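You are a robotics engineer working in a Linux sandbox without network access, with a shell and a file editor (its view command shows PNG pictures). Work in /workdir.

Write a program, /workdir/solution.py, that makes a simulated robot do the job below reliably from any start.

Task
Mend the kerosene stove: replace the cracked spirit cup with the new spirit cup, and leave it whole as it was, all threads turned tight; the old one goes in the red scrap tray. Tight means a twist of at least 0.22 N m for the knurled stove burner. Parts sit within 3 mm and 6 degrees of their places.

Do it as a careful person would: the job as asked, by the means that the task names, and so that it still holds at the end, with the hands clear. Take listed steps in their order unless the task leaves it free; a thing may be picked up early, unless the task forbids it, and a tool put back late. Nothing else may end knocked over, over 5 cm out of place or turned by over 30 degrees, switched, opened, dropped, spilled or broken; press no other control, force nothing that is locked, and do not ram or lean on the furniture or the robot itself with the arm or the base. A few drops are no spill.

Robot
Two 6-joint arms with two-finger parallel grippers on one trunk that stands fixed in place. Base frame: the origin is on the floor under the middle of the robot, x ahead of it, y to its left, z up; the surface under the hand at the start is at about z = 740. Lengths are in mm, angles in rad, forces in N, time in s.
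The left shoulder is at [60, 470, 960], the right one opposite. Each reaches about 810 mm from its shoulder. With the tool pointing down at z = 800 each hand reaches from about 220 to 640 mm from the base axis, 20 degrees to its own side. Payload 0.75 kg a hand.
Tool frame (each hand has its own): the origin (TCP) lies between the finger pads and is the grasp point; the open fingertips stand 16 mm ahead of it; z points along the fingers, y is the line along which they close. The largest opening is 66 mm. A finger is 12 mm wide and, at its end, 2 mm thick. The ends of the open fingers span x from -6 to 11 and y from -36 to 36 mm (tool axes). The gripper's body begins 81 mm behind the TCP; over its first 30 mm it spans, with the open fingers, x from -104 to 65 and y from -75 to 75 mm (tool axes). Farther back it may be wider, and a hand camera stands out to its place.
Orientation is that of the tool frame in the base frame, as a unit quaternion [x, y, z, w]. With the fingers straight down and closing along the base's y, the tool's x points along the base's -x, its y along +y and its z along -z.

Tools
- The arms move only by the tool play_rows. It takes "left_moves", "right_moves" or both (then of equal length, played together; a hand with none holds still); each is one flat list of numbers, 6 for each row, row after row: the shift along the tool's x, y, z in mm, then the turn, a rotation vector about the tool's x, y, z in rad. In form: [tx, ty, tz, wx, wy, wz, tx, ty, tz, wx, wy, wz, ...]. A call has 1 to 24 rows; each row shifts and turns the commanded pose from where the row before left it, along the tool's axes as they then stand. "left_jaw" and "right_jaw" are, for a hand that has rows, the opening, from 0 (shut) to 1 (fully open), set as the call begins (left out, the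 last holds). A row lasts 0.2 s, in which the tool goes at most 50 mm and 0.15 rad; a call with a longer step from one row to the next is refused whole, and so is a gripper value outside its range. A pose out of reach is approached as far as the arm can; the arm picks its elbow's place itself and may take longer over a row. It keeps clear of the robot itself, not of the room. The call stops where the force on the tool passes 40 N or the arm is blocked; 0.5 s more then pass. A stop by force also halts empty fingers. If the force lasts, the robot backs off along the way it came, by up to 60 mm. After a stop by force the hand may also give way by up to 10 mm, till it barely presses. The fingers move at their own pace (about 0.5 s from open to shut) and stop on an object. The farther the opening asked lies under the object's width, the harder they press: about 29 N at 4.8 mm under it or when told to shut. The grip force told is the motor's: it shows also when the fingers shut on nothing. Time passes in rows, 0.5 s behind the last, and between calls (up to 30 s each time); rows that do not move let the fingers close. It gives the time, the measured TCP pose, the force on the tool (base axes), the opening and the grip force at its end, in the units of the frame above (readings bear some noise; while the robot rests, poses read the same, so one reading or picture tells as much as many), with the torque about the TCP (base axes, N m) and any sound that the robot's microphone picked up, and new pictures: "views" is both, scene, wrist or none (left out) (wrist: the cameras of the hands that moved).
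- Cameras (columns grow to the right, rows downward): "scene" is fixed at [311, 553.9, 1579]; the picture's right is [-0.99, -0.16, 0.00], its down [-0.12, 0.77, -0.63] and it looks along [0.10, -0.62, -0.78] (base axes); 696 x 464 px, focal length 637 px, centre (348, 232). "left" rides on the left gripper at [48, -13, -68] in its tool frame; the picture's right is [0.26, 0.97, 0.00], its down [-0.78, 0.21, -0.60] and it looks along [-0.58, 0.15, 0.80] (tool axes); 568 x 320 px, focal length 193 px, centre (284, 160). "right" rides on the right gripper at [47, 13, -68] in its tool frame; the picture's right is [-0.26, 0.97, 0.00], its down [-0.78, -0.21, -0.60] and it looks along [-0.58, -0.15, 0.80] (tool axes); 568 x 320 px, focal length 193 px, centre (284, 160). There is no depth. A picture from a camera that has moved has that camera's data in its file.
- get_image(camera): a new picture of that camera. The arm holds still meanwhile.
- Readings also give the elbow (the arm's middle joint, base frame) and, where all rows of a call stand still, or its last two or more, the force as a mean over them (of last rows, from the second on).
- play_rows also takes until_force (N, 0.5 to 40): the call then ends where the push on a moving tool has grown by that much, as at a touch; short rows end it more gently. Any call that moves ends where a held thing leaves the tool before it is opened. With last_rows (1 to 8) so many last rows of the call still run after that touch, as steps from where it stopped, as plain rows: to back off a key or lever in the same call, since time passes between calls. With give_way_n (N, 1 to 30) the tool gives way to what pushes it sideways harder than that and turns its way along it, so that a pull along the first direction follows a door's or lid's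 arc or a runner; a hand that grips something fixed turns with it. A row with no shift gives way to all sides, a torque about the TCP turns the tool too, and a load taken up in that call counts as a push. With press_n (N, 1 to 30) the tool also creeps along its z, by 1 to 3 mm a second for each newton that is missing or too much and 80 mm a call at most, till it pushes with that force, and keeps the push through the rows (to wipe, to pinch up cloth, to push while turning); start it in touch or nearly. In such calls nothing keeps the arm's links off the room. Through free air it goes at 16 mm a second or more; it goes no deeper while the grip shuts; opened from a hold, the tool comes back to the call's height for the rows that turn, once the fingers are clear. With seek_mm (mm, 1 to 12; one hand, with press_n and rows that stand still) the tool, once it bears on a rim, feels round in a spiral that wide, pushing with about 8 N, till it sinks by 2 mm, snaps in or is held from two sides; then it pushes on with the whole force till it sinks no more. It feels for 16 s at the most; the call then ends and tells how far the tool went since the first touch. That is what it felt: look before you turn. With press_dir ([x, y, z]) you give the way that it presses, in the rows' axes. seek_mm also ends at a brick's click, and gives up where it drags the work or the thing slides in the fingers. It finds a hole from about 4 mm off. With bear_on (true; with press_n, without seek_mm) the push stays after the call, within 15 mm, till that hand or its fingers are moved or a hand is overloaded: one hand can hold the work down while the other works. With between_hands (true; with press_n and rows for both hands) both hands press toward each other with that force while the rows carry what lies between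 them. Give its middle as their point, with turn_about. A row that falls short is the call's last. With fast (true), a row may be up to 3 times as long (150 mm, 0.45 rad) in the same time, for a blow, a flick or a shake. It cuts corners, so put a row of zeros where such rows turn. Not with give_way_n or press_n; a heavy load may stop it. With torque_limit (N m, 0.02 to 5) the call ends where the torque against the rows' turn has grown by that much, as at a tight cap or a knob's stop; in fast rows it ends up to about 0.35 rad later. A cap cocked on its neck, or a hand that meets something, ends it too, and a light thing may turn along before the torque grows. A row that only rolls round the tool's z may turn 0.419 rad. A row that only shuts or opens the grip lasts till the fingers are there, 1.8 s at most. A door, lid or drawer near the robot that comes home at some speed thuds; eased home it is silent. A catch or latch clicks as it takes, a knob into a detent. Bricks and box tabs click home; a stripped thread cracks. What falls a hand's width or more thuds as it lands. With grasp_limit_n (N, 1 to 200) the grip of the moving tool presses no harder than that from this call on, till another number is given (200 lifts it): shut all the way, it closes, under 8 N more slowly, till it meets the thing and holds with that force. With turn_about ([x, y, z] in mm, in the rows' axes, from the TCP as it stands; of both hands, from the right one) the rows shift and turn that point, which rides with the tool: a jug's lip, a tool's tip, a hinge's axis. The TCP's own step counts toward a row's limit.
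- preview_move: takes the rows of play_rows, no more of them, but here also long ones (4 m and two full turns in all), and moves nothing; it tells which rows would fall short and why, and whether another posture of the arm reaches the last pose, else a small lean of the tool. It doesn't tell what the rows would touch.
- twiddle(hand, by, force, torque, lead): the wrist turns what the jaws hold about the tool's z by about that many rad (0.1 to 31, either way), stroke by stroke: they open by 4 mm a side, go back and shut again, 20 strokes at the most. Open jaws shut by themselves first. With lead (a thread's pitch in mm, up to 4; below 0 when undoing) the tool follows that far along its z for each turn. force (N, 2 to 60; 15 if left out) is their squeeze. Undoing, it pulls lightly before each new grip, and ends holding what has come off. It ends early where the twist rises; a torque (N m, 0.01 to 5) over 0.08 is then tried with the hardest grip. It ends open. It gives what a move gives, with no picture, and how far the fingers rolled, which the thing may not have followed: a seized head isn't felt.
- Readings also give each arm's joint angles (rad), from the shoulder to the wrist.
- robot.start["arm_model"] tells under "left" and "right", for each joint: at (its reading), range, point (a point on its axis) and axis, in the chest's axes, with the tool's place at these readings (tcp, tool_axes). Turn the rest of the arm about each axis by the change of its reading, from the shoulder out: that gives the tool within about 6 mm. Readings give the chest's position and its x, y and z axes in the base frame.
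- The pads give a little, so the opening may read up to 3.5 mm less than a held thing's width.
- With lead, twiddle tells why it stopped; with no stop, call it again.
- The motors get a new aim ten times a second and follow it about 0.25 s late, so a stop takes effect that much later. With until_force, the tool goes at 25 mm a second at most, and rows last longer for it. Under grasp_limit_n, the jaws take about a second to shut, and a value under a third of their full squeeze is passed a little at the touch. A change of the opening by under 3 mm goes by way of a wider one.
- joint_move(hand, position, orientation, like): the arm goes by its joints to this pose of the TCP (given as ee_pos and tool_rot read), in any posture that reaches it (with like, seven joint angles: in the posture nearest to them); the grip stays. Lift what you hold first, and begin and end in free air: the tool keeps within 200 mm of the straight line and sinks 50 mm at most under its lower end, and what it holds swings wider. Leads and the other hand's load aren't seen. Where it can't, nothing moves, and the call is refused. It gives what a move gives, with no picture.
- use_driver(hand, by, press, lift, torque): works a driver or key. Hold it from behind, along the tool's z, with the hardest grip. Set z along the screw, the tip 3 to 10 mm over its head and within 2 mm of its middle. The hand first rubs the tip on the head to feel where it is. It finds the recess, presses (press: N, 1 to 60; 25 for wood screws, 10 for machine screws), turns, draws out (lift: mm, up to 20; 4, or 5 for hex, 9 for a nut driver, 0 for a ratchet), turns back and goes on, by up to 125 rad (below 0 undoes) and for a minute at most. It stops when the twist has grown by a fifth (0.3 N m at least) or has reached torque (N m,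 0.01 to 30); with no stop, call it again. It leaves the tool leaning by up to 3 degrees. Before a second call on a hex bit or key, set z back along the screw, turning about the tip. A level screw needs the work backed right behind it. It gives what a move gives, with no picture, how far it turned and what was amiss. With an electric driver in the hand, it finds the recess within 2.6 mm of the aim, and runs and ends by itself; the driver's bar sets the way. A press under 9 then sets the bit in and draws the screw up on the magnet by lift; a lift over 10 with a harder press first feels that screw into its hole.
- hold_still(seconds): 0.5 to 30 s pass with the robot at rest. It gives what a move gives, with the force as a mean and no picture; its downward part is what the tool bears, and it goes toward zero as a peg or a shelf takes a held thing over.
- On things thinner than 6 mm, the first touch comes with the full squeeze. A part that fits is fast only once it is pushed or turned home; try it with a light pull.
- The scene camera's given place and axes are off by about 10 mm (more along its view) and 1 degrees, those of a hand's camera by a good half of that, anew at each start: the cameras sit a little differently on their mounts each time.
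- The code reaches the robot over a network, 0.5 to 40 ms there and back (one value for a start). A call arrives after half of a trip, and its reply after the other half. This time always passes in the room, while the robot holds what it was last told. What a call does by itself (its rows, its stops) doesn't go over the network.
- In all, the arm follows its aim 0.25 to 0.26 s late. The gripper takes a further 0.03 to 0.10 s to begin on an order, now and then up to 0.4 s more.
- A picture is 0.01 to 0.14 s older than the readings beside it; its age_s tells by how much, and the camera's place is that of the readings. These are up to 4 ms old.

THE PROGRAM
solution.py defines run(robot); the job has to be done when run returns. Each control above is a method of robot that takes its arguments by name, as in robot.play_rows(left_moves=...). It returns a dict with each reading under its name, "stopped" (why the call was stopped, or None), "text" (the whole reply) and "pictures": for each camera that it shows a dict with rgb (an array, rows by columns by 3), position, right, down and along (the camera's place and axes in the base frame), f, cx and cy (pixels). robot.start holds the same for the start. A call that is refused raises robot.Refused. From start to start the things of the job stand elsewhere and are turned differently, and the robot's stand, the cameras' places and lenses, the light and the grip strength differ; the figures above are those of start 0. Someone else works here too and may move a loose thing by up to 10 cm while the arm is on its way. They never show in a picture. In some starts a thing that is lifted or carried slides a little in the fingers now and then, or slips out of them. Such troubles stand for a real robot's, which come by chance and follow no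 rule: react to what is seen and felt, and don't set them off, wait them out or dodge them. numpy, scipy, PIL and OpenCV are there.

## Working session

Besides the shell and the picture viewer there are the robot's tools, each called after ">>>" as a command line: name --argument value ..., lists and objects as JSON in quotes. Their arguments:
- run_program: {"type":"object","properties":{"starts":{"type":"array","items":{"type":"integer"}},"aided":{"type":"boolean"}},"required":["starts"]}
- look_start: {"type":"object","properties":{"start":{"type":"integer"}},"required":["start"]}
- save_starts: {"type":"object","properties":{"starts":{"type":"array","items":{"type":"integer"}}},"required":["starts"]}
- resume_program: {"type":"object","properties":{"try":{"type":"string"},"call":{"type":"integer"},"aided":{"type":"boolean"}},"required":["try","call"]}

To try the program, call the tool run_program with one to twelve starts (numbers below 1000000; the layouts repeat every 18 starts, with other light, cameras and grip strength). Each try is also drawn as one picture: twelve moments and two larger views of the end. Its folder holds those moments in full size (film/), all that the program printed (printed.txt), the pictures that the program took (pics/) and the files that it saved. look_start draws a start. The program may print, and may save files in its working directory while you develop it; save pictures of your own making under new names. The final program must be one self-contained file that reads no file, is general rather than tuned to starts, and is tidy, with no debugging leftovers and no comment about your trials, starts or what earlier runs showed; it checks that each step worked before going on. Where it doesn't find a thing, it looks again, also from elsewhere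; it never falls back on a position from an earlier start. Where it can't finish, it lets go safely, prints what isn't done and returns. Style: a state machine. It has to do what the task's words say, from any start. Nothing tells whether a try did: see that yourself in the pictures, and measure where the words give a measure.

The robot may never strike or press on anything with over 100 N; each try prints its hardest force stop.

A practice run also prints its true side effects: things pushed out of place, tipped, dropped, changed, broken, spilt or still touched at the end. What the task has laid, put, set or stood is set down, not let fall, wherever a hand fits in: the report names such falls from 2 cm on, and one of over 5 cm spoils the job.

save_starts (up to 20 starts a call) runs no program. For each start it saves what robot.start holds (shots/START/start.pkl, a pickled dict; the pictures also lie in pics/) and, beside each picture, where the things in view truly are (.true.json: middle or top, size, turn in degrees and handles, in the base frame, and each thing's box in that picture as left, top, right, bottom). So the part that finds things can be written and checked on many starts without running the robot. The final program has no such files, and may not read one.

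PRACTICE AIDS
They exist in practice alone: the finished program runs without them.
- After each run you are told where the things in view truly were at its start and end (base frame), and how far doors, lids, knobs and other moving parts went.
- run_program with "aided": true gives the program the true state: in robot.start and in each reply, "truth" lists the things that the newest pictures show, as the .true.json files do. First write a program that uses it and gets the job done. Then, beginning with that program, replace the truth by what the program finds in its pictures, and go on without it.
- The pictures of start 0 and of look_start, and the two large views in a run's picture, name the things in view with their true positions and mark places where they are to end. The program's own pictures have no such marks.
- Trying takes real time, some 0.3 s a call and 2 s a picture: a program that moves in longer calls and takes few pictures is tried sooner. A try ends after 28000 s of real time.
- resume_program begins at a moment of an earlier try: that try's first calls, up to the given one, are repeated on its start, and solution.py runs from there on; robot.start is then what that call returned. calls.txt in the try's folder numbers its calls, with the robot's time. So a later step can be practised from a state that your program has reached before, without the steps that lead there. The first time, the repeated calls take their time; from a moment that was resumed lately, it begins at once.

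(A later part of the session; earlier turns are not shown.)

View /workdir/runs/013_start0/film.png

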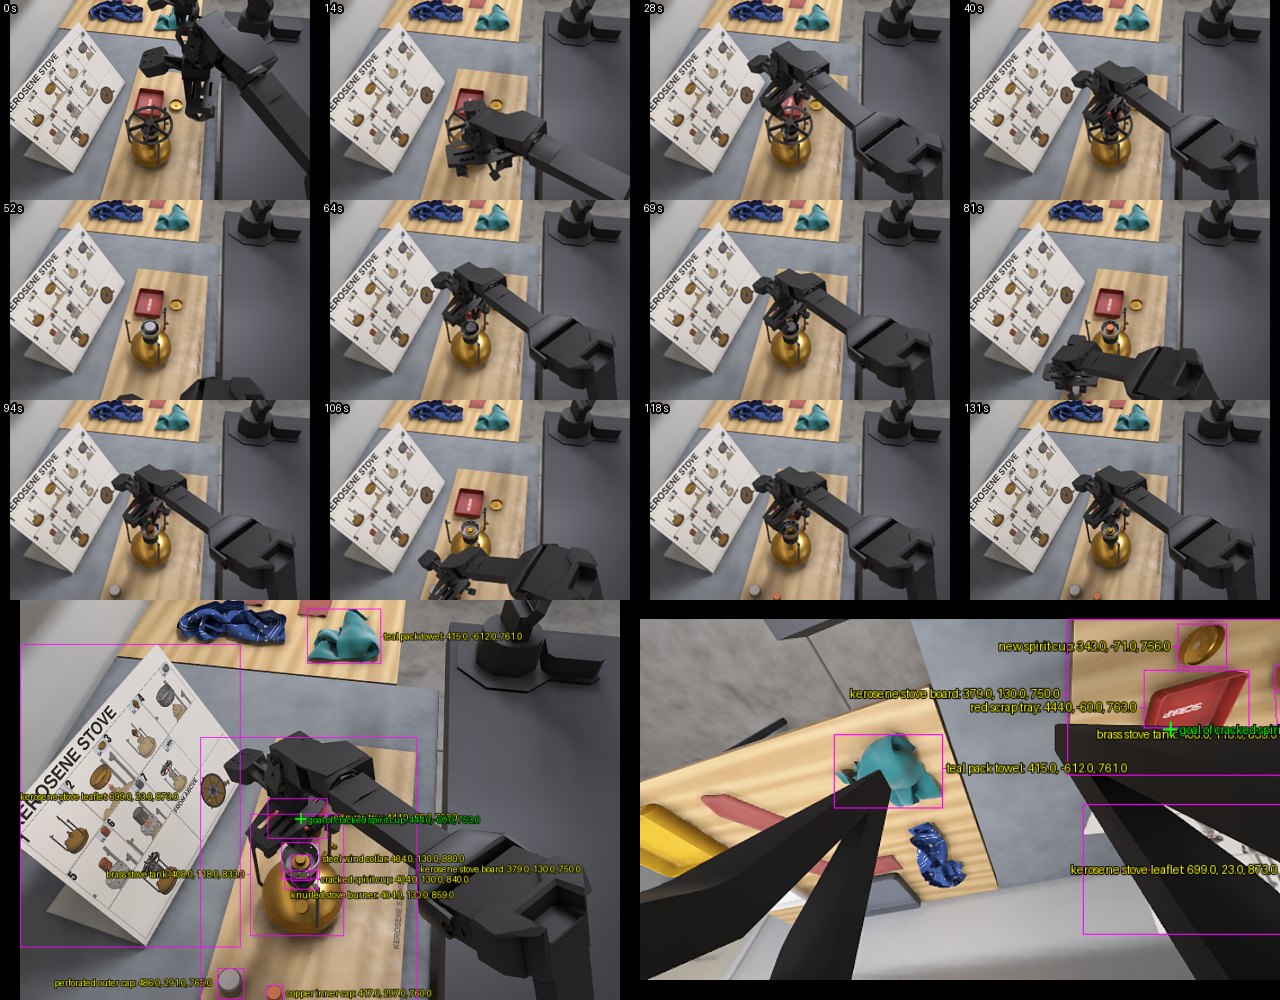

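```bash
cd /workdir && ls && wc -l src/*.py && cat src/a_geometry.py src/b_models.py
```

```text
Cs.pkl
base.py
cal.pkl
cal2.pkl
cal3.pkl
e1.py
e10.py
e2.py
e3.py
e4.py
e5.py
e6.py
e7.py
e8.py
e9.py
ex.py
go.py
kin.py
last.sh
lib.py
mk.py
mont.py
pics
runs
s1.py
s2.py
s3.py
s4.py
shots
solution.py
src
start0
t1.py
t2.py
t3.py
t4.py
t5.py
t6.py
t7.py
t8.py
t9.py
v
vis0.py
vis1.py
  169 src/a_geometry.py
   93 src/b_models.py
  173 src/c_vision.py
  211 src/d_arm.py
  145 src/e_survey.py
  180 src/f_bench.py
  325 src/g_job.py
   80 src/z_dev.py
 1376 total
import itertools

import cv2
import numpy as np
from scipy.spatial.transform import Rotation

DEG = np.pi / 180
BOARD_Z = 749.0
ORIGIN, UP = np.zeros(3), np.array([0.0, 0.0, 1.0])
DOWNWARD = np.diag([-1.0, 1.0, -1.0])


# ---------------------------------------------------------------- poses

def turn(vector):
    return cv2.Rodrigues(np.array(vector, float))[0]


def turn_vector(matrix):
    return Rotation.from_matrix(matrix).as_rotvec()


def pose(position=(0, 0, 0), axes=np.eye(3)):
    matrix = np.eye(4)
    matrix[:3, :3], matrix[:3, 3] = axes, position
    return matrix


def level(x, y, z, yaw=0.0):
    return pose((x, y, z), turn(UP * yaw))


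def inverse(frame):
    return pose(-frame[:3, 3] @ frame[:3, :3], frame[:3, :3].T)


def carry(frame, points):
    return np.asarray(points, float) @ frame[:3, :3].T + frame[:3, 3]


def nudged(frame, step):
    """The frame shifted by step[:3] and turned about its own origin by step[3:]."""
    return pose(frame[:3, 3] + step[:3], turn(step[3:]) @ frame[:3, :3])


def raised(frame, height):
    return pose(frame[:3, 3] + UP * height, frame[:3, :3])


def at_height(frame, z):
    return raised(frame, z - frame[2, 3])


def gap(goal, frame):
    """The step that nudges frame onto goal."""
    return np.r_[goal[:3, 3] - frame[:3, 3], turn_vector(goal[:3, :3] @ frame[:3, :3].T)]


def yaw_of(frame):
    return np.arctan2(-frame[0, 1], frame[1, 1])


def lean_of(frame):
    return np.arccos(np.clip(frame[2, 2], -1, 1))


def wrapped(angle, period=2 * np.pi):
    return (angle + period / 2) % period - period / 2


def size(vector):
    return float(np.linalg.norm(vector))


def span(reach, step):
    count = int(round(reach / step))
    return np.arange(-count, count + 1) * float(step)


def lattice(xs, ys, zs=(0.0,)):
    return np.stack(np.meshgrid(xs, ys, zs, indexing="ij"), -1).reshape(-1, 3)


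# ---------------------------------------------------------------- shapes

class Shape:
    """A rigid body of turned profiles and boxes, with the edges that a camera sees on it."""

    def __init__(self):
        self.cones, self.flanks, self.boxes = [], [], []
        self.points, self.tangents = np.zeros((0, 3)), np.zeros((0, 3))

    def _add(self, points, tangents):
        self.points = np.vstack([self.points, points])
        self.tangents = np.vstack([self.tangents, np.broadcast_to(tangents, points.shape)])
        return self

    def line(self, start, end, count):
        way = np.subtract(end, start)
        return self._add(start + np.outer((np.arange(count) + 0.5) / count, way), way / size(way))

    def loop(self, corners, spacing):
        for start, end in zip(corners, np.roll(corners, -1, axis=0)):
            self.line(start, end, int(size(end - start) / spacing))
        return self

    def circle(self, radius, z, count, at=ORIGIN):
        angle = (np.arange(count) + 0.5) * 2 * np.pi / count
        cos, sin = np.cos(angle), np.sin(angle)
        return self._add(np.c_[radius * cos, radius * sin, z + 0 * cos] + at, np.c_[-sin, cos, 0 * cos])

    def turned(self, profile, rims=(), flanks=(), spacing=2.5, at=ORIGIN):
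        """A profile of (radius, z) pairs; rims and flanks name its corners and sides that show."""
        sides = [(at, *a, *b) for a, b in zip(profile, profile[1:])]
        self.cones += sides
        self.flanks += [(*sides[i], spacing) for i in flanks]
        for i in rims:
            self.circle(*profile[i], max(12, int(2 * np.pi * profile[i][0] / spacing)), at)
        return self

    def box(self, low, high, yaw=0.0, counts=(0, 0, 0)):
        limits, axes = np.array([low, high], float), turn(UP * yaw)
        self.boxes.append((limits, axes))
        for axis, i, j in itertools.product(np.flatnonzero(counts), (0, 1), (0, 1)):
            ends = limits.copy()
            ends[:, axis - 1], ends[:, axis - 2] = limits[i, axis - 1], limits[j, axis - 2]
            self.line(*(ends @ axes.T), counts[axis])
        return self

    def edges(self, eye):
        """Points and tangents of the fixed edges and of the outlines as seen from eye."""
        seen = Shape()._add(self.points, self.tangents)
        for at, r0, z0, r1, z1, spacing in self.flanks:
            x, y, z = eye - at
            cos = (r0 + (z - z0) * (r1 - r0) / (z1 - z0)) / (np.hypot(x, y) + 1e-6)
            for sign in (-1, 1) if abs(cos) < 0.9 else ():
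                axes = turn(UP * (np.arctan2(y, x) + sign * np.arccos(cos)))
                seen.line(at + axes @ (r0, 0, z0), at + axes @ (r1, 0, z1), max(2, int(abs(z1 - z0) / spacing)))
        return seen.points, seen.tangents

    def hides(self, eye, points):
        """Which of the points lie behind this body as seen from eye."""
        rays = points - eye + 1e-9
        far = np.linalg.norm(rays, axis=1)
        rays, far = rays / far[:, None], far - 0.7
        hidden = np.zeros(len(points), bool)
        for at, r0, z0, r1, z1 in self.cones:
            aside = (eye - at)[:2]
            if z0 == z1:
                t = (z0 - eye[2]) / rays[:, 2]
                radius = np.linalg.norm(aside + t[:, None] * rays[:, :2], axis=1)
                hidden |= (t > 0) & (t < far) & ((radius - r0) * (radius - r1) < 0)
                continue
            slope = (r1 - r0) / (z1 - z0)
            radius = r0 + slope * (eye[2] - z0)
            a = rays[:, 0] ** 2 + rays[:, 1] ** 2 - (slope * rays[:, 2]) ** 2
            b = rays[:, :2] @ aside - radius * slope * rays[:, 2]
            square = b * b - a * (aside @ aside - radius ** 2)
            for sign in (-1, 1):
                t = (sign * np.sqrt(np.maximum(square, 0)) - b) / (a + 1e-12)
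                z = eye[2] + t * rays[:, 2]
                hidden |= (square > 1e-3) & (t > 0) & (t < far) & ((z - z0) * (z - z1) < 0)
        for limits, axes in self.boxes:
            t = (limits + [[0.03], [-0.03]] - eye @ axes)[:, None] / (rays @ axes)
            enter, leave = t.min(0).max(1), t.max(0).min(1)
            hidden |= (enter < leave) & (enter > 0) & (enter < far)
        return hidden


BOARD_HALF = np.array([150.0, 380.0])
CORNERS = np.array([[-1, -1, 1], [1, -1, 1], [1, 1, 1], [-1, 1, 1]], float)
BOARD = Shape().loop(CORNERS * [*BOARD_HALF, 0], 14)
BOARD_PEG = np.array([[-90.0, 200.0, 12.0]])


def tank_shape():
    shape = Shape().turned([(63.2, 3), (63.2, 47), (50, 56), (30, 63), (7, 66), (7, 84)], rims=[1], spacing=6)
    shape.turned([(5, 86), (5, 100.7), (3.8, 101.8), (0, 101.8)], rims=[2], flanks=[0])
    for yaw in np.arange(3) * 120 * DEG:
        shape.turned([(2.8, 48), (2.8, 154)], flanks=[0], spacing=9, at=72 * turn(UP * yaw)[:, 0])
        shape.box((69.4, -2.9, 154), (75.1, 2.9, 168.5), yaw, (2, 2, 3))
        shape.box((60.2, -2.9, 154), (69.4, 2.9, 158.3), yaw, (3, 2, 0))
    return shape


def grate_shape():
    shape = Shape().turned([(60.1, 0.5), (68.4, 0.5), (68.4, 4), (60.1, 4), (60.1, 0.5)], rims=range(4), spacing=5.6)
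    shape.turned([(0, 4), (12.1, 4), (12.1, 17.3), (0, 17.3)], rims=[2], spacing=4)
    for fin in range(6):
        shape.box((12, -2.05, 4), (65.2, 2.05, 17.3), (30 + 60 * fin) * DEG, (8, 1, 2))
    return shape


def tray_shape():
    shape = Shape().box((-54, -44, 0), (54, 44, 4))
    for side, (half, length) in enumerate([(60, 40), (50, 50)] * 2):
        axes = turn(UP * side * 90 * DEG)
        for out, low, high, rim in ((half - 5, 0, 24, 0.5), (half, 24, 27, 27)):
            shape.box((out - 3, -length - 8, low), (out, length + 8, high), side * 90 * DEG)
            shape.line(axes @ (out, -length, rim), axes @ (out, length, rim), 18)
    return shape


def stove_cloud():
    """Points on the bare stove that a hand has to miss; the pump may stand beside any of the legs."""
    cloud = Shape().turned([(64, 10), (64, 47), (50, 68), (30, 65), (10, 84), (3, 102)], rims=range(6), spacing=14)
    for leg in range(3):
        way, pump = turn(UP * leg * 120 * DEG)[:, 0], turn(UP * (leg * 120 + 20) * DEG)[:, 0]
        cloud.line(75 * way + 40 * UP, 75 * way + 172 * UP, 14).line(58 * way + 158 * UP, 70 * way + 169 * UP, 3)
        cloud.line(60 * pump + 55 * UP, 95 * pump + 75 * UP, 4)
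    return cloud.points


def hand_boxes(side, width):
    """Lowest and highest corners of boxes that cover fingers, camera and gripper body (tool frame)."""
    finger = np.array([[(-3, 0, 9), (10, 5, 16)], [(-6, 0, 0), (12, 9, 9)], [(-8, 0, -18), (16, 17, 0)],
                       [(-11, 0, -36), (23, 25, -18)], [(-17, 0, -81), (29, 25, -36)]]) + [0, width / 2, 0]
    camera = [(30, -42, -81), (70, 16, -55)] if side == "left" else [(30, -16, -81), (70, 42, -55)]
    return np.sort([*finger, *finger * [1, -1, 1], camera, [(-104, -75, -260), (70, 75, -81)]], axis=1)


def finger_points(width, side):
    """Tip corners of one finger, and the ways in which its edges run back from them (tool frame)."""
    points = np.array([[8.4, 0, 16], [-1.4, -0.1, 16], [8.4, 1.7, 16]]) + [0, width / 2, 0]
    return np.vstack([points, [[0.2, 0.44, -1], [-0.357, 0.1, -1]]]) * [1, side, 1]


def finger_shape(width):
    shape = Shape()
    for side in (-1, 1):
        near, far, outer, outer_way, far_way = finger_points(width, side)
        for start, end, count in ((outer + 28 * outer_way, outer + 2 * outer_way, 14),
                                  (0.85 * near + 0.15 * far, 0.15 * near + 0.85 * far, 10),
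                                  (far + 2 * far_way, far + 40 * far_way, 18)):
            shape.line(*(start, end)[::side], count)
    return shape


def finger_hulls(width):
    """Convex pieces that cover the fingers (tool frame)."""
    blade = [(8.4, 0, 16), (-1.4, 0, 16), (8.4, 1.7, 16), (18.5, 0, -34), (18.5, 24, -34), (-14, 0, -50), (-14, 24, -50)]
    root = [(x, y, z) for x, z in ((17, -28), (24, -37), (28, -45), (29, -55), (25, -70), (-17, -70), (-9, -28))
            for y in (0, 25)]
    return [(np.array(piece) + [0, width / 2, 0]) * [1, side, 1] for piece in (blade, root) for side in (-1, 1)]


TANK, GRATE, TRAY, STOVE_CLOUD = tank_shape(), grate_shape(), tray_shape(), stove_cloud()
CUP = Shape().turned([(5.6, 0), (24.7, 0), (25, 14), (23.8, 14), (23.4, 2.1), (5.6, 2.1), (5.6, 0)], [0, 1, 2, 3, 5], [1])
BURNER = Shape().turned([(0, 0), (9.5, 0), (9.5, 18.2), (18.7, 18.2), (18.7, 33.2), (15.1, 33.2), (15.1, 38.2),
                         (14.1, 39.8), (8.4, 39.8), (8.4, 45.2), (7.2, 47.2), (0, 47.2)], [1, *range(3, 11)], [1, 3])
COLLAR = Shape().turned([(15.5, 0), (24.5, 0), (29, 7), (29, 22.6), (27.7, 22.6), (27.7, 7.5), (23.7, 2.1), (15.5, 2.1),
                         (15.5, 0)], [0, 1, 2, 3, 4, 6, 7], [2], spacing=3)
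INNER_CAP = Shape().turned([(0, 0), (11.4, 0), (11.4, 20), (10.1, 22.5), (0, 22.5)], [1, 2, 3], [1], spacing=1.8)
OUTER_CAP = Shape().turned([(0, 0), (18.1, 0), (18.1, 29.2), (15.6, 32), (0, 32)], [1, 2, 3], [1])
RING = Shape().circle(68.4, 3, 60).circle(-60.1, 3, 60)

# A tint is the way in which the colour changes across an edge. A paint bounds log(R/G), log(G/B) and G.
DARK, WOOD = np.full(3, -0.58), np.array([0.8, 0, -0.8])
BRASS, COPPER = [(0.05, 0.47, 25), (0.55, 3, 400)], [(0.38, 0.22, 15), (1.0, 0.95, 400)]
RED, GREEN = [(0.38, -0.3, 5), (3, 0.4, 400)], [(-1, -0.15, 0), (0.06, 0.35, 150)]
STEEL, BLACK = [(-0.15, -0.2, 15), (0.24, 0.2, 400)], [(-0.3, -0.3, 0), (0.35, 0.45, 105)]
```

```bash
cd /workdir && cat src/c_vision.py src/d_arm.py
```

```text
# ---------------------------------------------------------------- pictures

class Picture:
    """One picture of a hand camera. Bodies are (shape, pose in the camera's frame) pairs."""

    def __init__(self, data):
        self.rgb = cv2.GaussianBlur(np.asarray(data["rgb"], np.float32), (0, 0), 0.7)
        self.rgb *= 190 / max(np.percentile(self.rgb[..., 0], 80), 20)
        logs = np.log(self.rgb + 8)
        self.colour = np.dstack([logs[..., :2] - logs[..., 1:], self.rgb[..., 1]])
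        self.focal, self.centre = data["f"], np.array([data["cx"], data["cy"]]) - 0.5
        self.clear = np.zeros(self.rgb.shape[:2], np.uint8)
        self.clear[4:-4, 4:-4] = 1
        self.camera = np.eye(4)
        self._slopes = {}

    def project(self, points):
        return self.centre + self.focal * points[..., :2] / np.maximum(points[..., 2:], 1.0)

    def viewed(self, bodies):
        return [(shape, inverse(self.camera) @ frame) for shape, frame in bodies]

    def shows(self, points, margin):
        """Which of the points lie in the picture or within so many pixels of it."""
        points = carry(inverse(self.camera), points)
        return (points[:, 2] > 30) & np.all(np.abs(self.project(points) - self.centre) < self.centre + margin, axis=1)

    def cell(self, pixels):
        rows, columns = self.clear.shape
        return (np.clip(pixels[..., 1] + 0.5, 0, rows - 1).astype(int),
                np.clip(pixels[..., 0] + 0.5, 0, columns - 1).astype(int))

    def blank(self, points, margin):
        """Leaves the convex hull of these points out of all later searches."""
        hull = cv2.convexHull(self.project(points).round().astype(np.int32))
        cv2.fillConvexPoly(self.clear, hull, 0)
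        cv2.polylines(self.clear, [hull], True, 0, 2 * margin)

    def outline(self, bodies, screens=(), cropped=True):
        """The bodies' visible edges: body number, own coordinates, pixel and normal of each point."""
        found = []
        for number, (shape, frame) in enumerate(bodies):
            own, tangents = shape.edges(inverse(frame)[:3, 3])
            found.append((np.full(len(own), number), own, carry(frame, own), carry(frame, own + 0.1 * tangents)))
        owner, own, points, ahead = (np.concatenate(column) for column in zip(*found))
        pixels = self.project(points)
        along = self.project(ahead) - pixels
        length = np.linalg.norm(along, axis=1) + 1e-9
        keep = (points[:, 2] > 20) & (length * points[:, 2] > 0.02 * self.focal)
        if cropped:
            keep &= self.clear[self.cell(pixels)] > 0
        for shape, frame in [*bodies, *screens]:
            back = inverse(frame)
            keep[keep] = ~shape.hides(back[:3, 3], carry(back, points[keep]))
        return owner[keep], own[keep], pixels[keep], (along[:, ::-1] * [1, -1] / length[:, None])[keep]

    def strength(self, pixels, normals, blur, tint=None):
        """From 0 to 1, how clearly an edge runs through each pixel; with tint, one along which that colour rises."""
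        if blur not in self._slopes:
            smooth = cv2.GaussianBlur(self.rgb, (0, 0), blur) * (np.hypot(blur, 1.2) / 8)
            self._slopes[blur] = cv2.Sobel(smooth, -1, 1, 0), cv2.Sobel(smooth, -1, 0, 1)
        cell = self.cell(pixels)
        right, down = (slope[cell] for slope in self._slopes[blur])
        across = right * normals[..., :1] + down * normals[..., 1:]
        along = right * normals[..., 1:] - down * normals[..., :1]
        if tint is None:
            across, along = np.linalg.norm(across, axis=-1), np.linalg.norm(along, axis=-1)
        else:
            across, along = across @ tint, np.abs(along @ tint)
        excess = np.maximum(across - 2 * along, 0)
        return excess / (excess + 5) * self.clear[cell]

    def painted(self, pixels, paint):
        """The share of the points just inside an outline that show the paint."""
        cell = self.cell(0.85 * pixels + 0.15 * pixels.mean(-2, keepdims=True))
        colour, clear = self.colour[cell], self.clear[cell]
        shown = np.maximum(clear.sum(-1), 0.3 * clear.shape[-1])
        return (np.all((colour > paint[0]) & (colour < paint[1]), axis=-1) * clear).sum(-1) / shown

    def rank(self, shape, frames, shifts, blur, tint=None, paint=None, screens=(), least=0.6):
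        """(score, pose) for each frame at its best shift, best first; both are given in the camera's parent frame."""
        view, ranked = inverse(self.camera), []
        for frame in frames:
            _, own, _, normals = self.outline([(shape, view @ frame)], self.viewed(screens), cropped=False)
            if len(own) < 8:
                continue
            points, moves = carry(view @ frame, own).astype(np.float32), (shifts @ view[:3, :3].T).astype(np.float32)
            weights = np.ones(len(shifts))
            if paint is not None:
                sample = self.project(points[::1 + len(own) // 24] + moves[:, None])
                weights = np.minimum(2.5 * self.painted(sample, paint), 1)
            likely = np.flatnonzero(weights > 0.4)
            if len(likely):
                pixels = self.project(points + moves[likely, None])
                shown = np.maximum(self.clear[self.cell(pixels)].sum(1), least * len(own))
                scores = weights[likely] * self.strength(pixels, normals, blur, tint).sum(1) / shown
                ranked.append((scores.max(), pose(shifts[likely[scores.argmax()]]) @ frame))
        return sorted(ranked, key=lambda entry: -entry[0])

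    def search(self, shape, frames, shifts, blur, tint=None, **options):
        return next(iter(self.rank(shape, frames, shifts, blur, tint, **options)), (0.0, frames[0]))

    def match(self, pixels, normals, reach):
        """How far along each normal the nearest clear edge lies, and whether there is one."""
        offsets = span(reach + 1, 0.5)
        lines = pixels[:, None] + offsets[:, None] * normals[:, None]
        beside = (normals[:, ::-1] * [-1, 1])[:, None]
        left, middle, right = (cv2.remap(self.rgb, (lines + k * beside).astype(np.float32), None, cv2.INTER_CUBIC,
                                         borderMode=cv2.BORDER_REPLICATE) for k in (-1, 0, 1))
        profile = (left + middle + right) / 3
        across = np.linalg.norm(profile[:, 2:] - profile[:, :-2], axis=2)
        along = np.linalg.norm(right - left, axis=2)[:, 2:-2] / 2
        before, peak, after, offsets = across[:, :-2], across[:, 1:-1], across[:, 2:], offsets[2:-2]
        is_edge = (peak >= before) & (peak > after) & (peak > 4) & (along < 0.45 * peak)
        merit = is_edge * np.minimum(peak, 40) * np.exp(-(offsets / (0.8 * reach)) ** 2)
        best = np.arange(len(pixels)), merit.argmax(1)
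        shift = 0.25 * (before - after)[best] / ((before - 2 * peak + after)[best] - 1e-6)
        return offsets[best[1]] + np.clip(shift, -0.5, 0.5), merit[best] > 0

    def fit(self, scene, start, mean, information, reaches, screens=()):
        """Moves the parameters of scene(parameters) till its edges lie on the picture's, under a Gaussian prior.

        Gives the parameters, their information matrix, and per body the numbers of matched and of visible points.
        """
        values, posterior = np.array(start, float), information
        for reach in reaches:
            bodies = scene(values)
            owner, own, pixels, normals = self.outline(bodies, self.viewed(screens))
            if len(own) < 8:
                return values, information, np.zeros((len(bodies), 2))
            offsets, found = self.match(pixels, normals, reach)
            jacobian = np.zeros((len(own), len(values)))
            for i, step in enumerate(np.eye(len(values)) * 1e-4):
                frames = np.array([frame for _, frame in scene(values + step)])[owner]
                moved = self.project(np.einsum("nij,nj->ni", frames[:, :3, :3], own) + frames[:, :3, 3])
                jacobian[:, i] = ((moved - pixels) * normals).sum(1) / 1e-4
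            weights = found * solitude(pixels, normals) / (1 + (3 * offsets / reach) ** 2) / 0.7 ** 2
            posterior = information + jacobian.T @ (jacobian * weights[:, None])
            change = np.linalg.solve(posterior, jacobian.T @ (weights * offsets) + information @ (mean - values))
            values += change
        matched = found & (np.abs(offsets - jacobian @ change) < 1.0)
        return values, posterior, np.array([(matched[owner == i].sum(), (owner == i).sum()) for i in range(len(bodies))])

    def refine(self, thing, frame, spread, screens):
        """From 0 to 1, how well the picture bears out the thing near that pose (spread: mm and degrees), and where."""
        def scene(step):
            return self.viewed([(thing.shape, nudged(frame, step))])

        prior = np.diag((np.array(spread) * [1, 1, 1, DEG, DEG, DEG]) ** -2)
        step, _, ((matched, visible),) = self.fit(scene, np.zeros(6), np.zeros(6), prior, (4, 4, 3, 3, 2, 2), screens)
        if visible < 8 or self.painted(self.outline(scene(step), self.viewed(screens), False)[2], thing.paint) < 0.2:
            return 0.0, frame
        return matched / max(visible, 0.45 * len(self.outline(scene(step), cropped=False)[0])), nudged(frame, step)

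    def find(self, thing, frames, shifts, spread, screens=(), expected=None, tries=6):
        """The best of the refined poses that start from the search's leading hits and from the expected pose."""
        hits = self.rank(thing.shape, frames, shifts, 2, paint=thing.paint, least=0.5)[:tries]
        found = [self.refine(thing, frame, spread, screens) for _, frame in hits]
        if expected is not None:
            quality, frame = self.refine(thing, expected, spread, screens)
            found.append((quality + 0.03, frame))
        return max(found, key=lambda entry: entry[0], default=(0.0, None))


def solitude(pixels, normals):
    """A weight for each edge point: low where a second edge runs so close by that the two blur into one."""
    apart = pixels[None] - pixels[:, None]
    across = np.abs(apart[..., 0] * normals[:, :1] + apart[..., 1] * normals[:, 1:])
    along = np.abs(apart[..., 0] * normals[:, 1:] - apart[..., 1] * normals[:, :1])
    crowded = (across > 0.6) & (across < 2.2) & (along < 4) & (np.abs(normals @ normals.T) > 0.97)
    return np.where(crowded.any(1), 0.25, 1.0)


# ---------------------------------------------------------------- arms

JOINTS = [0, 1, 3, 4, 5, 6]
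WRIST_REACH = 594.0
FULLY_OPEN = 66.0
TOUCH = 6.0
LEFT_MOUNT = pose((47.7, -12.6, -67.5), turn(np.array([-31.15, -24.0, 72.4]) * DEG))
MOUNTS = {"left": LEFT_MOUNT, "right": np.diag([1, -1, 1, 1]) @ LEFT_MOUNT @ np.diag([-1, 1, 1, 1])}

# An arm's errors: joint zeros, a shift of the whole arm, the camera's mount, and the sag of shoulder and elbow.
ZEROS, SHIFT, MOUNT, SAG = slice(0, 6), slice(6, 9), slice(9, 15), slice(15, 17)
ERROR_SPREAD = np.r_[np.array([0.8, 0.5, 0.5, 3, 3, 3]) * DEG, [10] * 3, [6] * 3, [0.45 * DEG] * 3, [0.5 * DEG] * 2]

# Friction lets a joint rest anywhere within PLAY of its command plus a droop (rad).
PLAY = np.array([4.0, 10.5, 7.5, 2.2, 1.5, 5.3]) / 1000
DROOP = np.array([0.0, 11.0, -4.0, 0.0, 2.0, 2.0]) / 1000


class Trouble(Exception):
    """A step did not work out."""


class Arm:
    """One arm. Its poses are true ones: the readings, corrected by the errors that the survey finds."""

    def __init__(self, robot, side, errors):
        self.robot, self.side, self.errors = robot, side, errors
        model = robot.start["arm_model"][side]
        chest = pose(robot.start["chest position"], np.transpose(robot.start["chest axes"]))
        left, _, right = np.linalg.svd(np.transpose(model["tool_axes"]))
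        self.model_tool = chest @ pose(model["tcp"], left @ right)
        self.model_angles = np.array(model["at"])[JOINTS]
        self.limits = np.array(model["range"])[JOINTS]
        self.pivots = carry(chest, np.array(model["point"])[JOINTS])
        self.axes = np.array([chest[:3, :3] @ model["axis"][i] / size(model["axis"][i]) for i in JOINTS])
        self.shoulder = self.pivots[1]
        self.wrist = carry(inverse(self.model_tool), self.pivots[4])
        self.home = pointing_down(260, 420 if side == "left" else -420, 1080)
        self.droop = DROOP.copy()
        self.read(robot.start)
        self.command = self.angles.copy()

    def forward(self, angles):
        """The tool's pose as it would be read at these angles, and its Jacobian."""
        frame, pivots, axes = np.eye(4), [], []
        for pivot, axis, angle in zip(self.pivots, self.axes, angles - self.model_angles):
            pivots.append(carry(frame, pivot))
            axes.append(frame[:3, :3] @ axis)
            rotation = turn(axis * angle)
            frame = frame @ pose(pivot - rotation @ pivot, rotation)
        frame = frame @ self.model_tool
        return frame, np.hstack([np.cross(axes, frame[:3, 3] - pivots), axes]).T

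    def true_pose(self, angles, errors):
        offsets = errors[ZEROS].copy()
        offsets[1:3] += errors[SAG] * np.sin([angles[1], angles[1] + angles[2]])
        return pose(errors[SHIFT]) @ self.forward(angles + offsets)[0]

    def mount(self, errors=None):
        return nudged(MOUNTS[self.side], (self.errors if errors is None else errors)[MOUNT])

    @property
    def tool(self):
        return self.true_pose(self.angles, self.errors)

    def slack(self, goal):
        """How much of the arm's reach is left at that pose."""
        return WRIST_REACH - size(carry(goal, self.wrist) - self.shoulder)

    def drawn_in(self, goal):
        """The pose, shifted level toward the shoulder as far as the reach asks."""
        wrist = carry(goal, self.wrist) - self.shoulder
        allowed = np.sqrt((WRIST_REACH - 2) ** 2 - wrist[2] ** 2) / size(wrist[:2])
        return pose(wrist * [1, 1, 0] * min(allowed - 1, 0)) @ goal

    def solve(self, goal):
        """The joint readings at which the tool truly has that pose, with the elbow up and the wrist unflipped."""
        way = goal[:3, 3] - self.shoulder
        bearing = np.arctan2(way[1], way[0]) * self.axes[0][2]
        angles = np.array([bearing, 0.4, 1.5, 0, 1.24, wrapped(bearing - yaw_of(goal) * self.axes[0][2])])
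        for _ in range(30):
            step = np.linalg.solve(self.forward(angles)[1], gap(goal, self.true_pose(angles, self.errors)))
            angles += step * min(1, 0.3 / (np.abs(step).max() + 1e-9))
            if size(step) < 1e-5:
                if np.all((angles > self.limits[:, 0] + 0.05) & (angles < self.limits[:, 1] - 0.05)):
                    return angles
                break
        raise Trouble(f"the {self.side} hand can't reach {goal[:3, 3].round()}")

    def reaches(self, goal):
        try:
            self.solve(goal)
        except Trouble:
            return False
        return True

    def read(self, reply):
        """Takes over a reply; joint angles and tool pose are merged, as each is rounded in its own way."""
        self.reply = reply
        angles = np.array(reply[self.side + "_joint angles"])[JOINTS]
        told = pose(reply[self.side + "_ee_pos"], Rotation.from_quat(reply[self.side + "_tool_rot"]).as_matrix())
        frame, jacobian = self.forward(angles)
        weights = np.array([0.006] * 3 + [0.7] * 3)
        rows = np.vstack([jacobian * weights[:, None], np.eye(6)])
        self.angles = angles + np.linalg.lstsq(rows, np.r_[gap(told, frame) * weights, np.zeros(6)], rcond=None)[0]
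        self.width = reply[self.side + "_gripper_width"]
        self.force = np.array(reply.get(self.side + "_mean force", reply[self.side + "_ft_force"]))

    def play(self, rows, jaw=None, **options):
        """Plays rows and tells whether a torque limit ended them; any other stop is trouble."""
        if jaw is not None:
            options[self.side + "_jaw"] = float(np.clip(jaw / FULLY_OPEN, 0, 1))
        for first in range(0, len(rows), 24):
            options[self.side + "_moves"] = np.ravel(rows[first:first + 24]).astype(float).tolist()
            self.read(self.robot.play_rows(**options))
            stop = self.reply["stopped"] or next((key for key in self.reply if "out of reach" in key), None)
            if stop:
                self.command, self.droop = self.angles.copy(), DROOP.copy()
                if "torque_limit" in options and "torque" in stop:
                    return True
                raise Trouble(stop)
        return False

    def drive(self, command, step, rest=1, free=True, **options):
        """Takes the commanded pose along a straight line to this joint command; in free air it learns the droop."""
        rows, before, change = [], self.angles, command - self.command
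        path = [self.forward(self.command + t * change)[0] for t in np.linspace(0, 1, 9)]
        swing = 8 * max(size(gap(a, b)[3:]) for a, b in zip(path, path[1:]))
        count = int(max(size(gap(path[-1], path[0])[:3]) / step, swing / 0.13)) + 1
        frame = path[0]
        for t in np.arange(1, count + 1) / count:
            ahead = self.forward(self.command + t * change)[0]
            ahead[:3, 3] = (1 - t) * path[0][:3, 3] + t * path[-1][:3, 3]
            rows.append(gap(inverse(frame) @ ahead, np.eye(4)))
            frame = ahead
        self.command = command
        self.play(rows + [np.zeros(6)] * rest, **options)
        if free:
            lag, moved = self.angles - self.command, self.angles - before
            trust = 0.7 * np.clip(np.abs(moved) / 0.006 - 0.3, 0, 1)
            self.droop = np.clip(self.droop + trust * (lag + np.sign(moved) * PLAY - self.droop), lag - PLAY, lag + PLAY)

    def move(self, goal, step=30, **options):
        """Goes to the pose, with the command set beyond it by what friction will take."""
        wanted = self.solve(self.drawn_in(goal))
        self.drive(wanted - self.droop + PLAY * np.clip((wanted - self.angles) / 0.003, -1, 1), step, **options)

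    def trim(self, goal, height_tolerance):
        """One correction. The wrist has the least friction, so it takes what is small and sideways."""
        error, jacobian = gap(goal, self.tool), self.forward(self.angles)[1]
        change = np.linalg.solve(jacobian, error)
        free = np.r_[np.abs(change[:3]) > [0.003, height_tolerance / 600, 0.004], True, True, True]
        weights = np.array([10, 10, 1, 60, 60, 60])[:, None]
        change[~free] = 0
        change[free] = np.linalg.lstsq(jacobian[:, free] * weights, error * weights[:, 0], rcond=None)[0]
        free &= np.abs(change) > [0.0003, 0.0003, 0.0003, 0.0006, 0.0006, 0.004]
        lead = np.sign(change) * (self.command + self.droop - self.angles)
        self.drive(self.command + free * (0.7 * change + 0.45 * np.sign(change) * (PLAY - lead)), step=6)

    def settle(self, goal, tolerance=0.7, height_tolerance=1.8, tries=7, **options):
        """Goes to the pose and corrects till the tool rests there."""
        self.move(goal, **options)
        for _ in range(tries):
            error = gap(goal, self.tool)
            if size(error[:2]) < tolerance and abs(error[2]) < height_tolerance and size(error[3:]) < 1.2 * DEG:
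                return
            if self.force[2] > 2 * TOUCH:
                break
            self.trim(goal, height_tolerance)
        if size(gap(goal, self.tool)[:3] * [1, 1, 0.5]) > tolerance + 1.5:
            raise Trouble(f"something keeps the {self.side} hand from its place")

    def touch_down(self, goal):
        """Lowers the tool gently past the pose till something bears it; gives how far above the pose that is."""
        for depth in (0.5, 3, 5.5, 8):
            self.move(raised(goal, -depth), step=3, rest=3, free=False)
            if self.force[2] > TOUCH:
                break
        return self.tool[2, 3] - goal[2, 3]

    def relax(self):
        """Takes the push off the tool without moving it."""
        self.drive(self.angles - self.droop, step=6, free=False)

    def roll(self, angle, rate=0.4, **options):
        """Turns the last joint alone; with the tool pointing down, a positive angle is anticlockwise from above."""
        count = int(abs(angle) / rate) + 1
        self.command = self.command + np.eye(6)[5] * angle
        return self.play([np.eye(6)[5] * -angle / count] * count + [np.zeros(6)] * 2, **options)

    def jaws(self, width):
        self.play([np.zeros(6)] * 4, jaw=width)

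    def snapshot(self):
        return Picture(self.robot.get_image(camera=self.side)["pictures"][self.side])

    def blank_fingers(self, picture):
        for hull in finger_hulls(self.width):
            picture.blank(carry(inverse(self.mount()), hull), 3)

    def look(self):
        picture = self.snapshot()
        self.blank_fingers(picture)
        picture.camera = self.tool @ self.mount()
        return picture


def pointing_down(x, y, z, yaw=0.0):
    return level(x, y, z, yaw) @ pose(axes=DOWNWARD)
```

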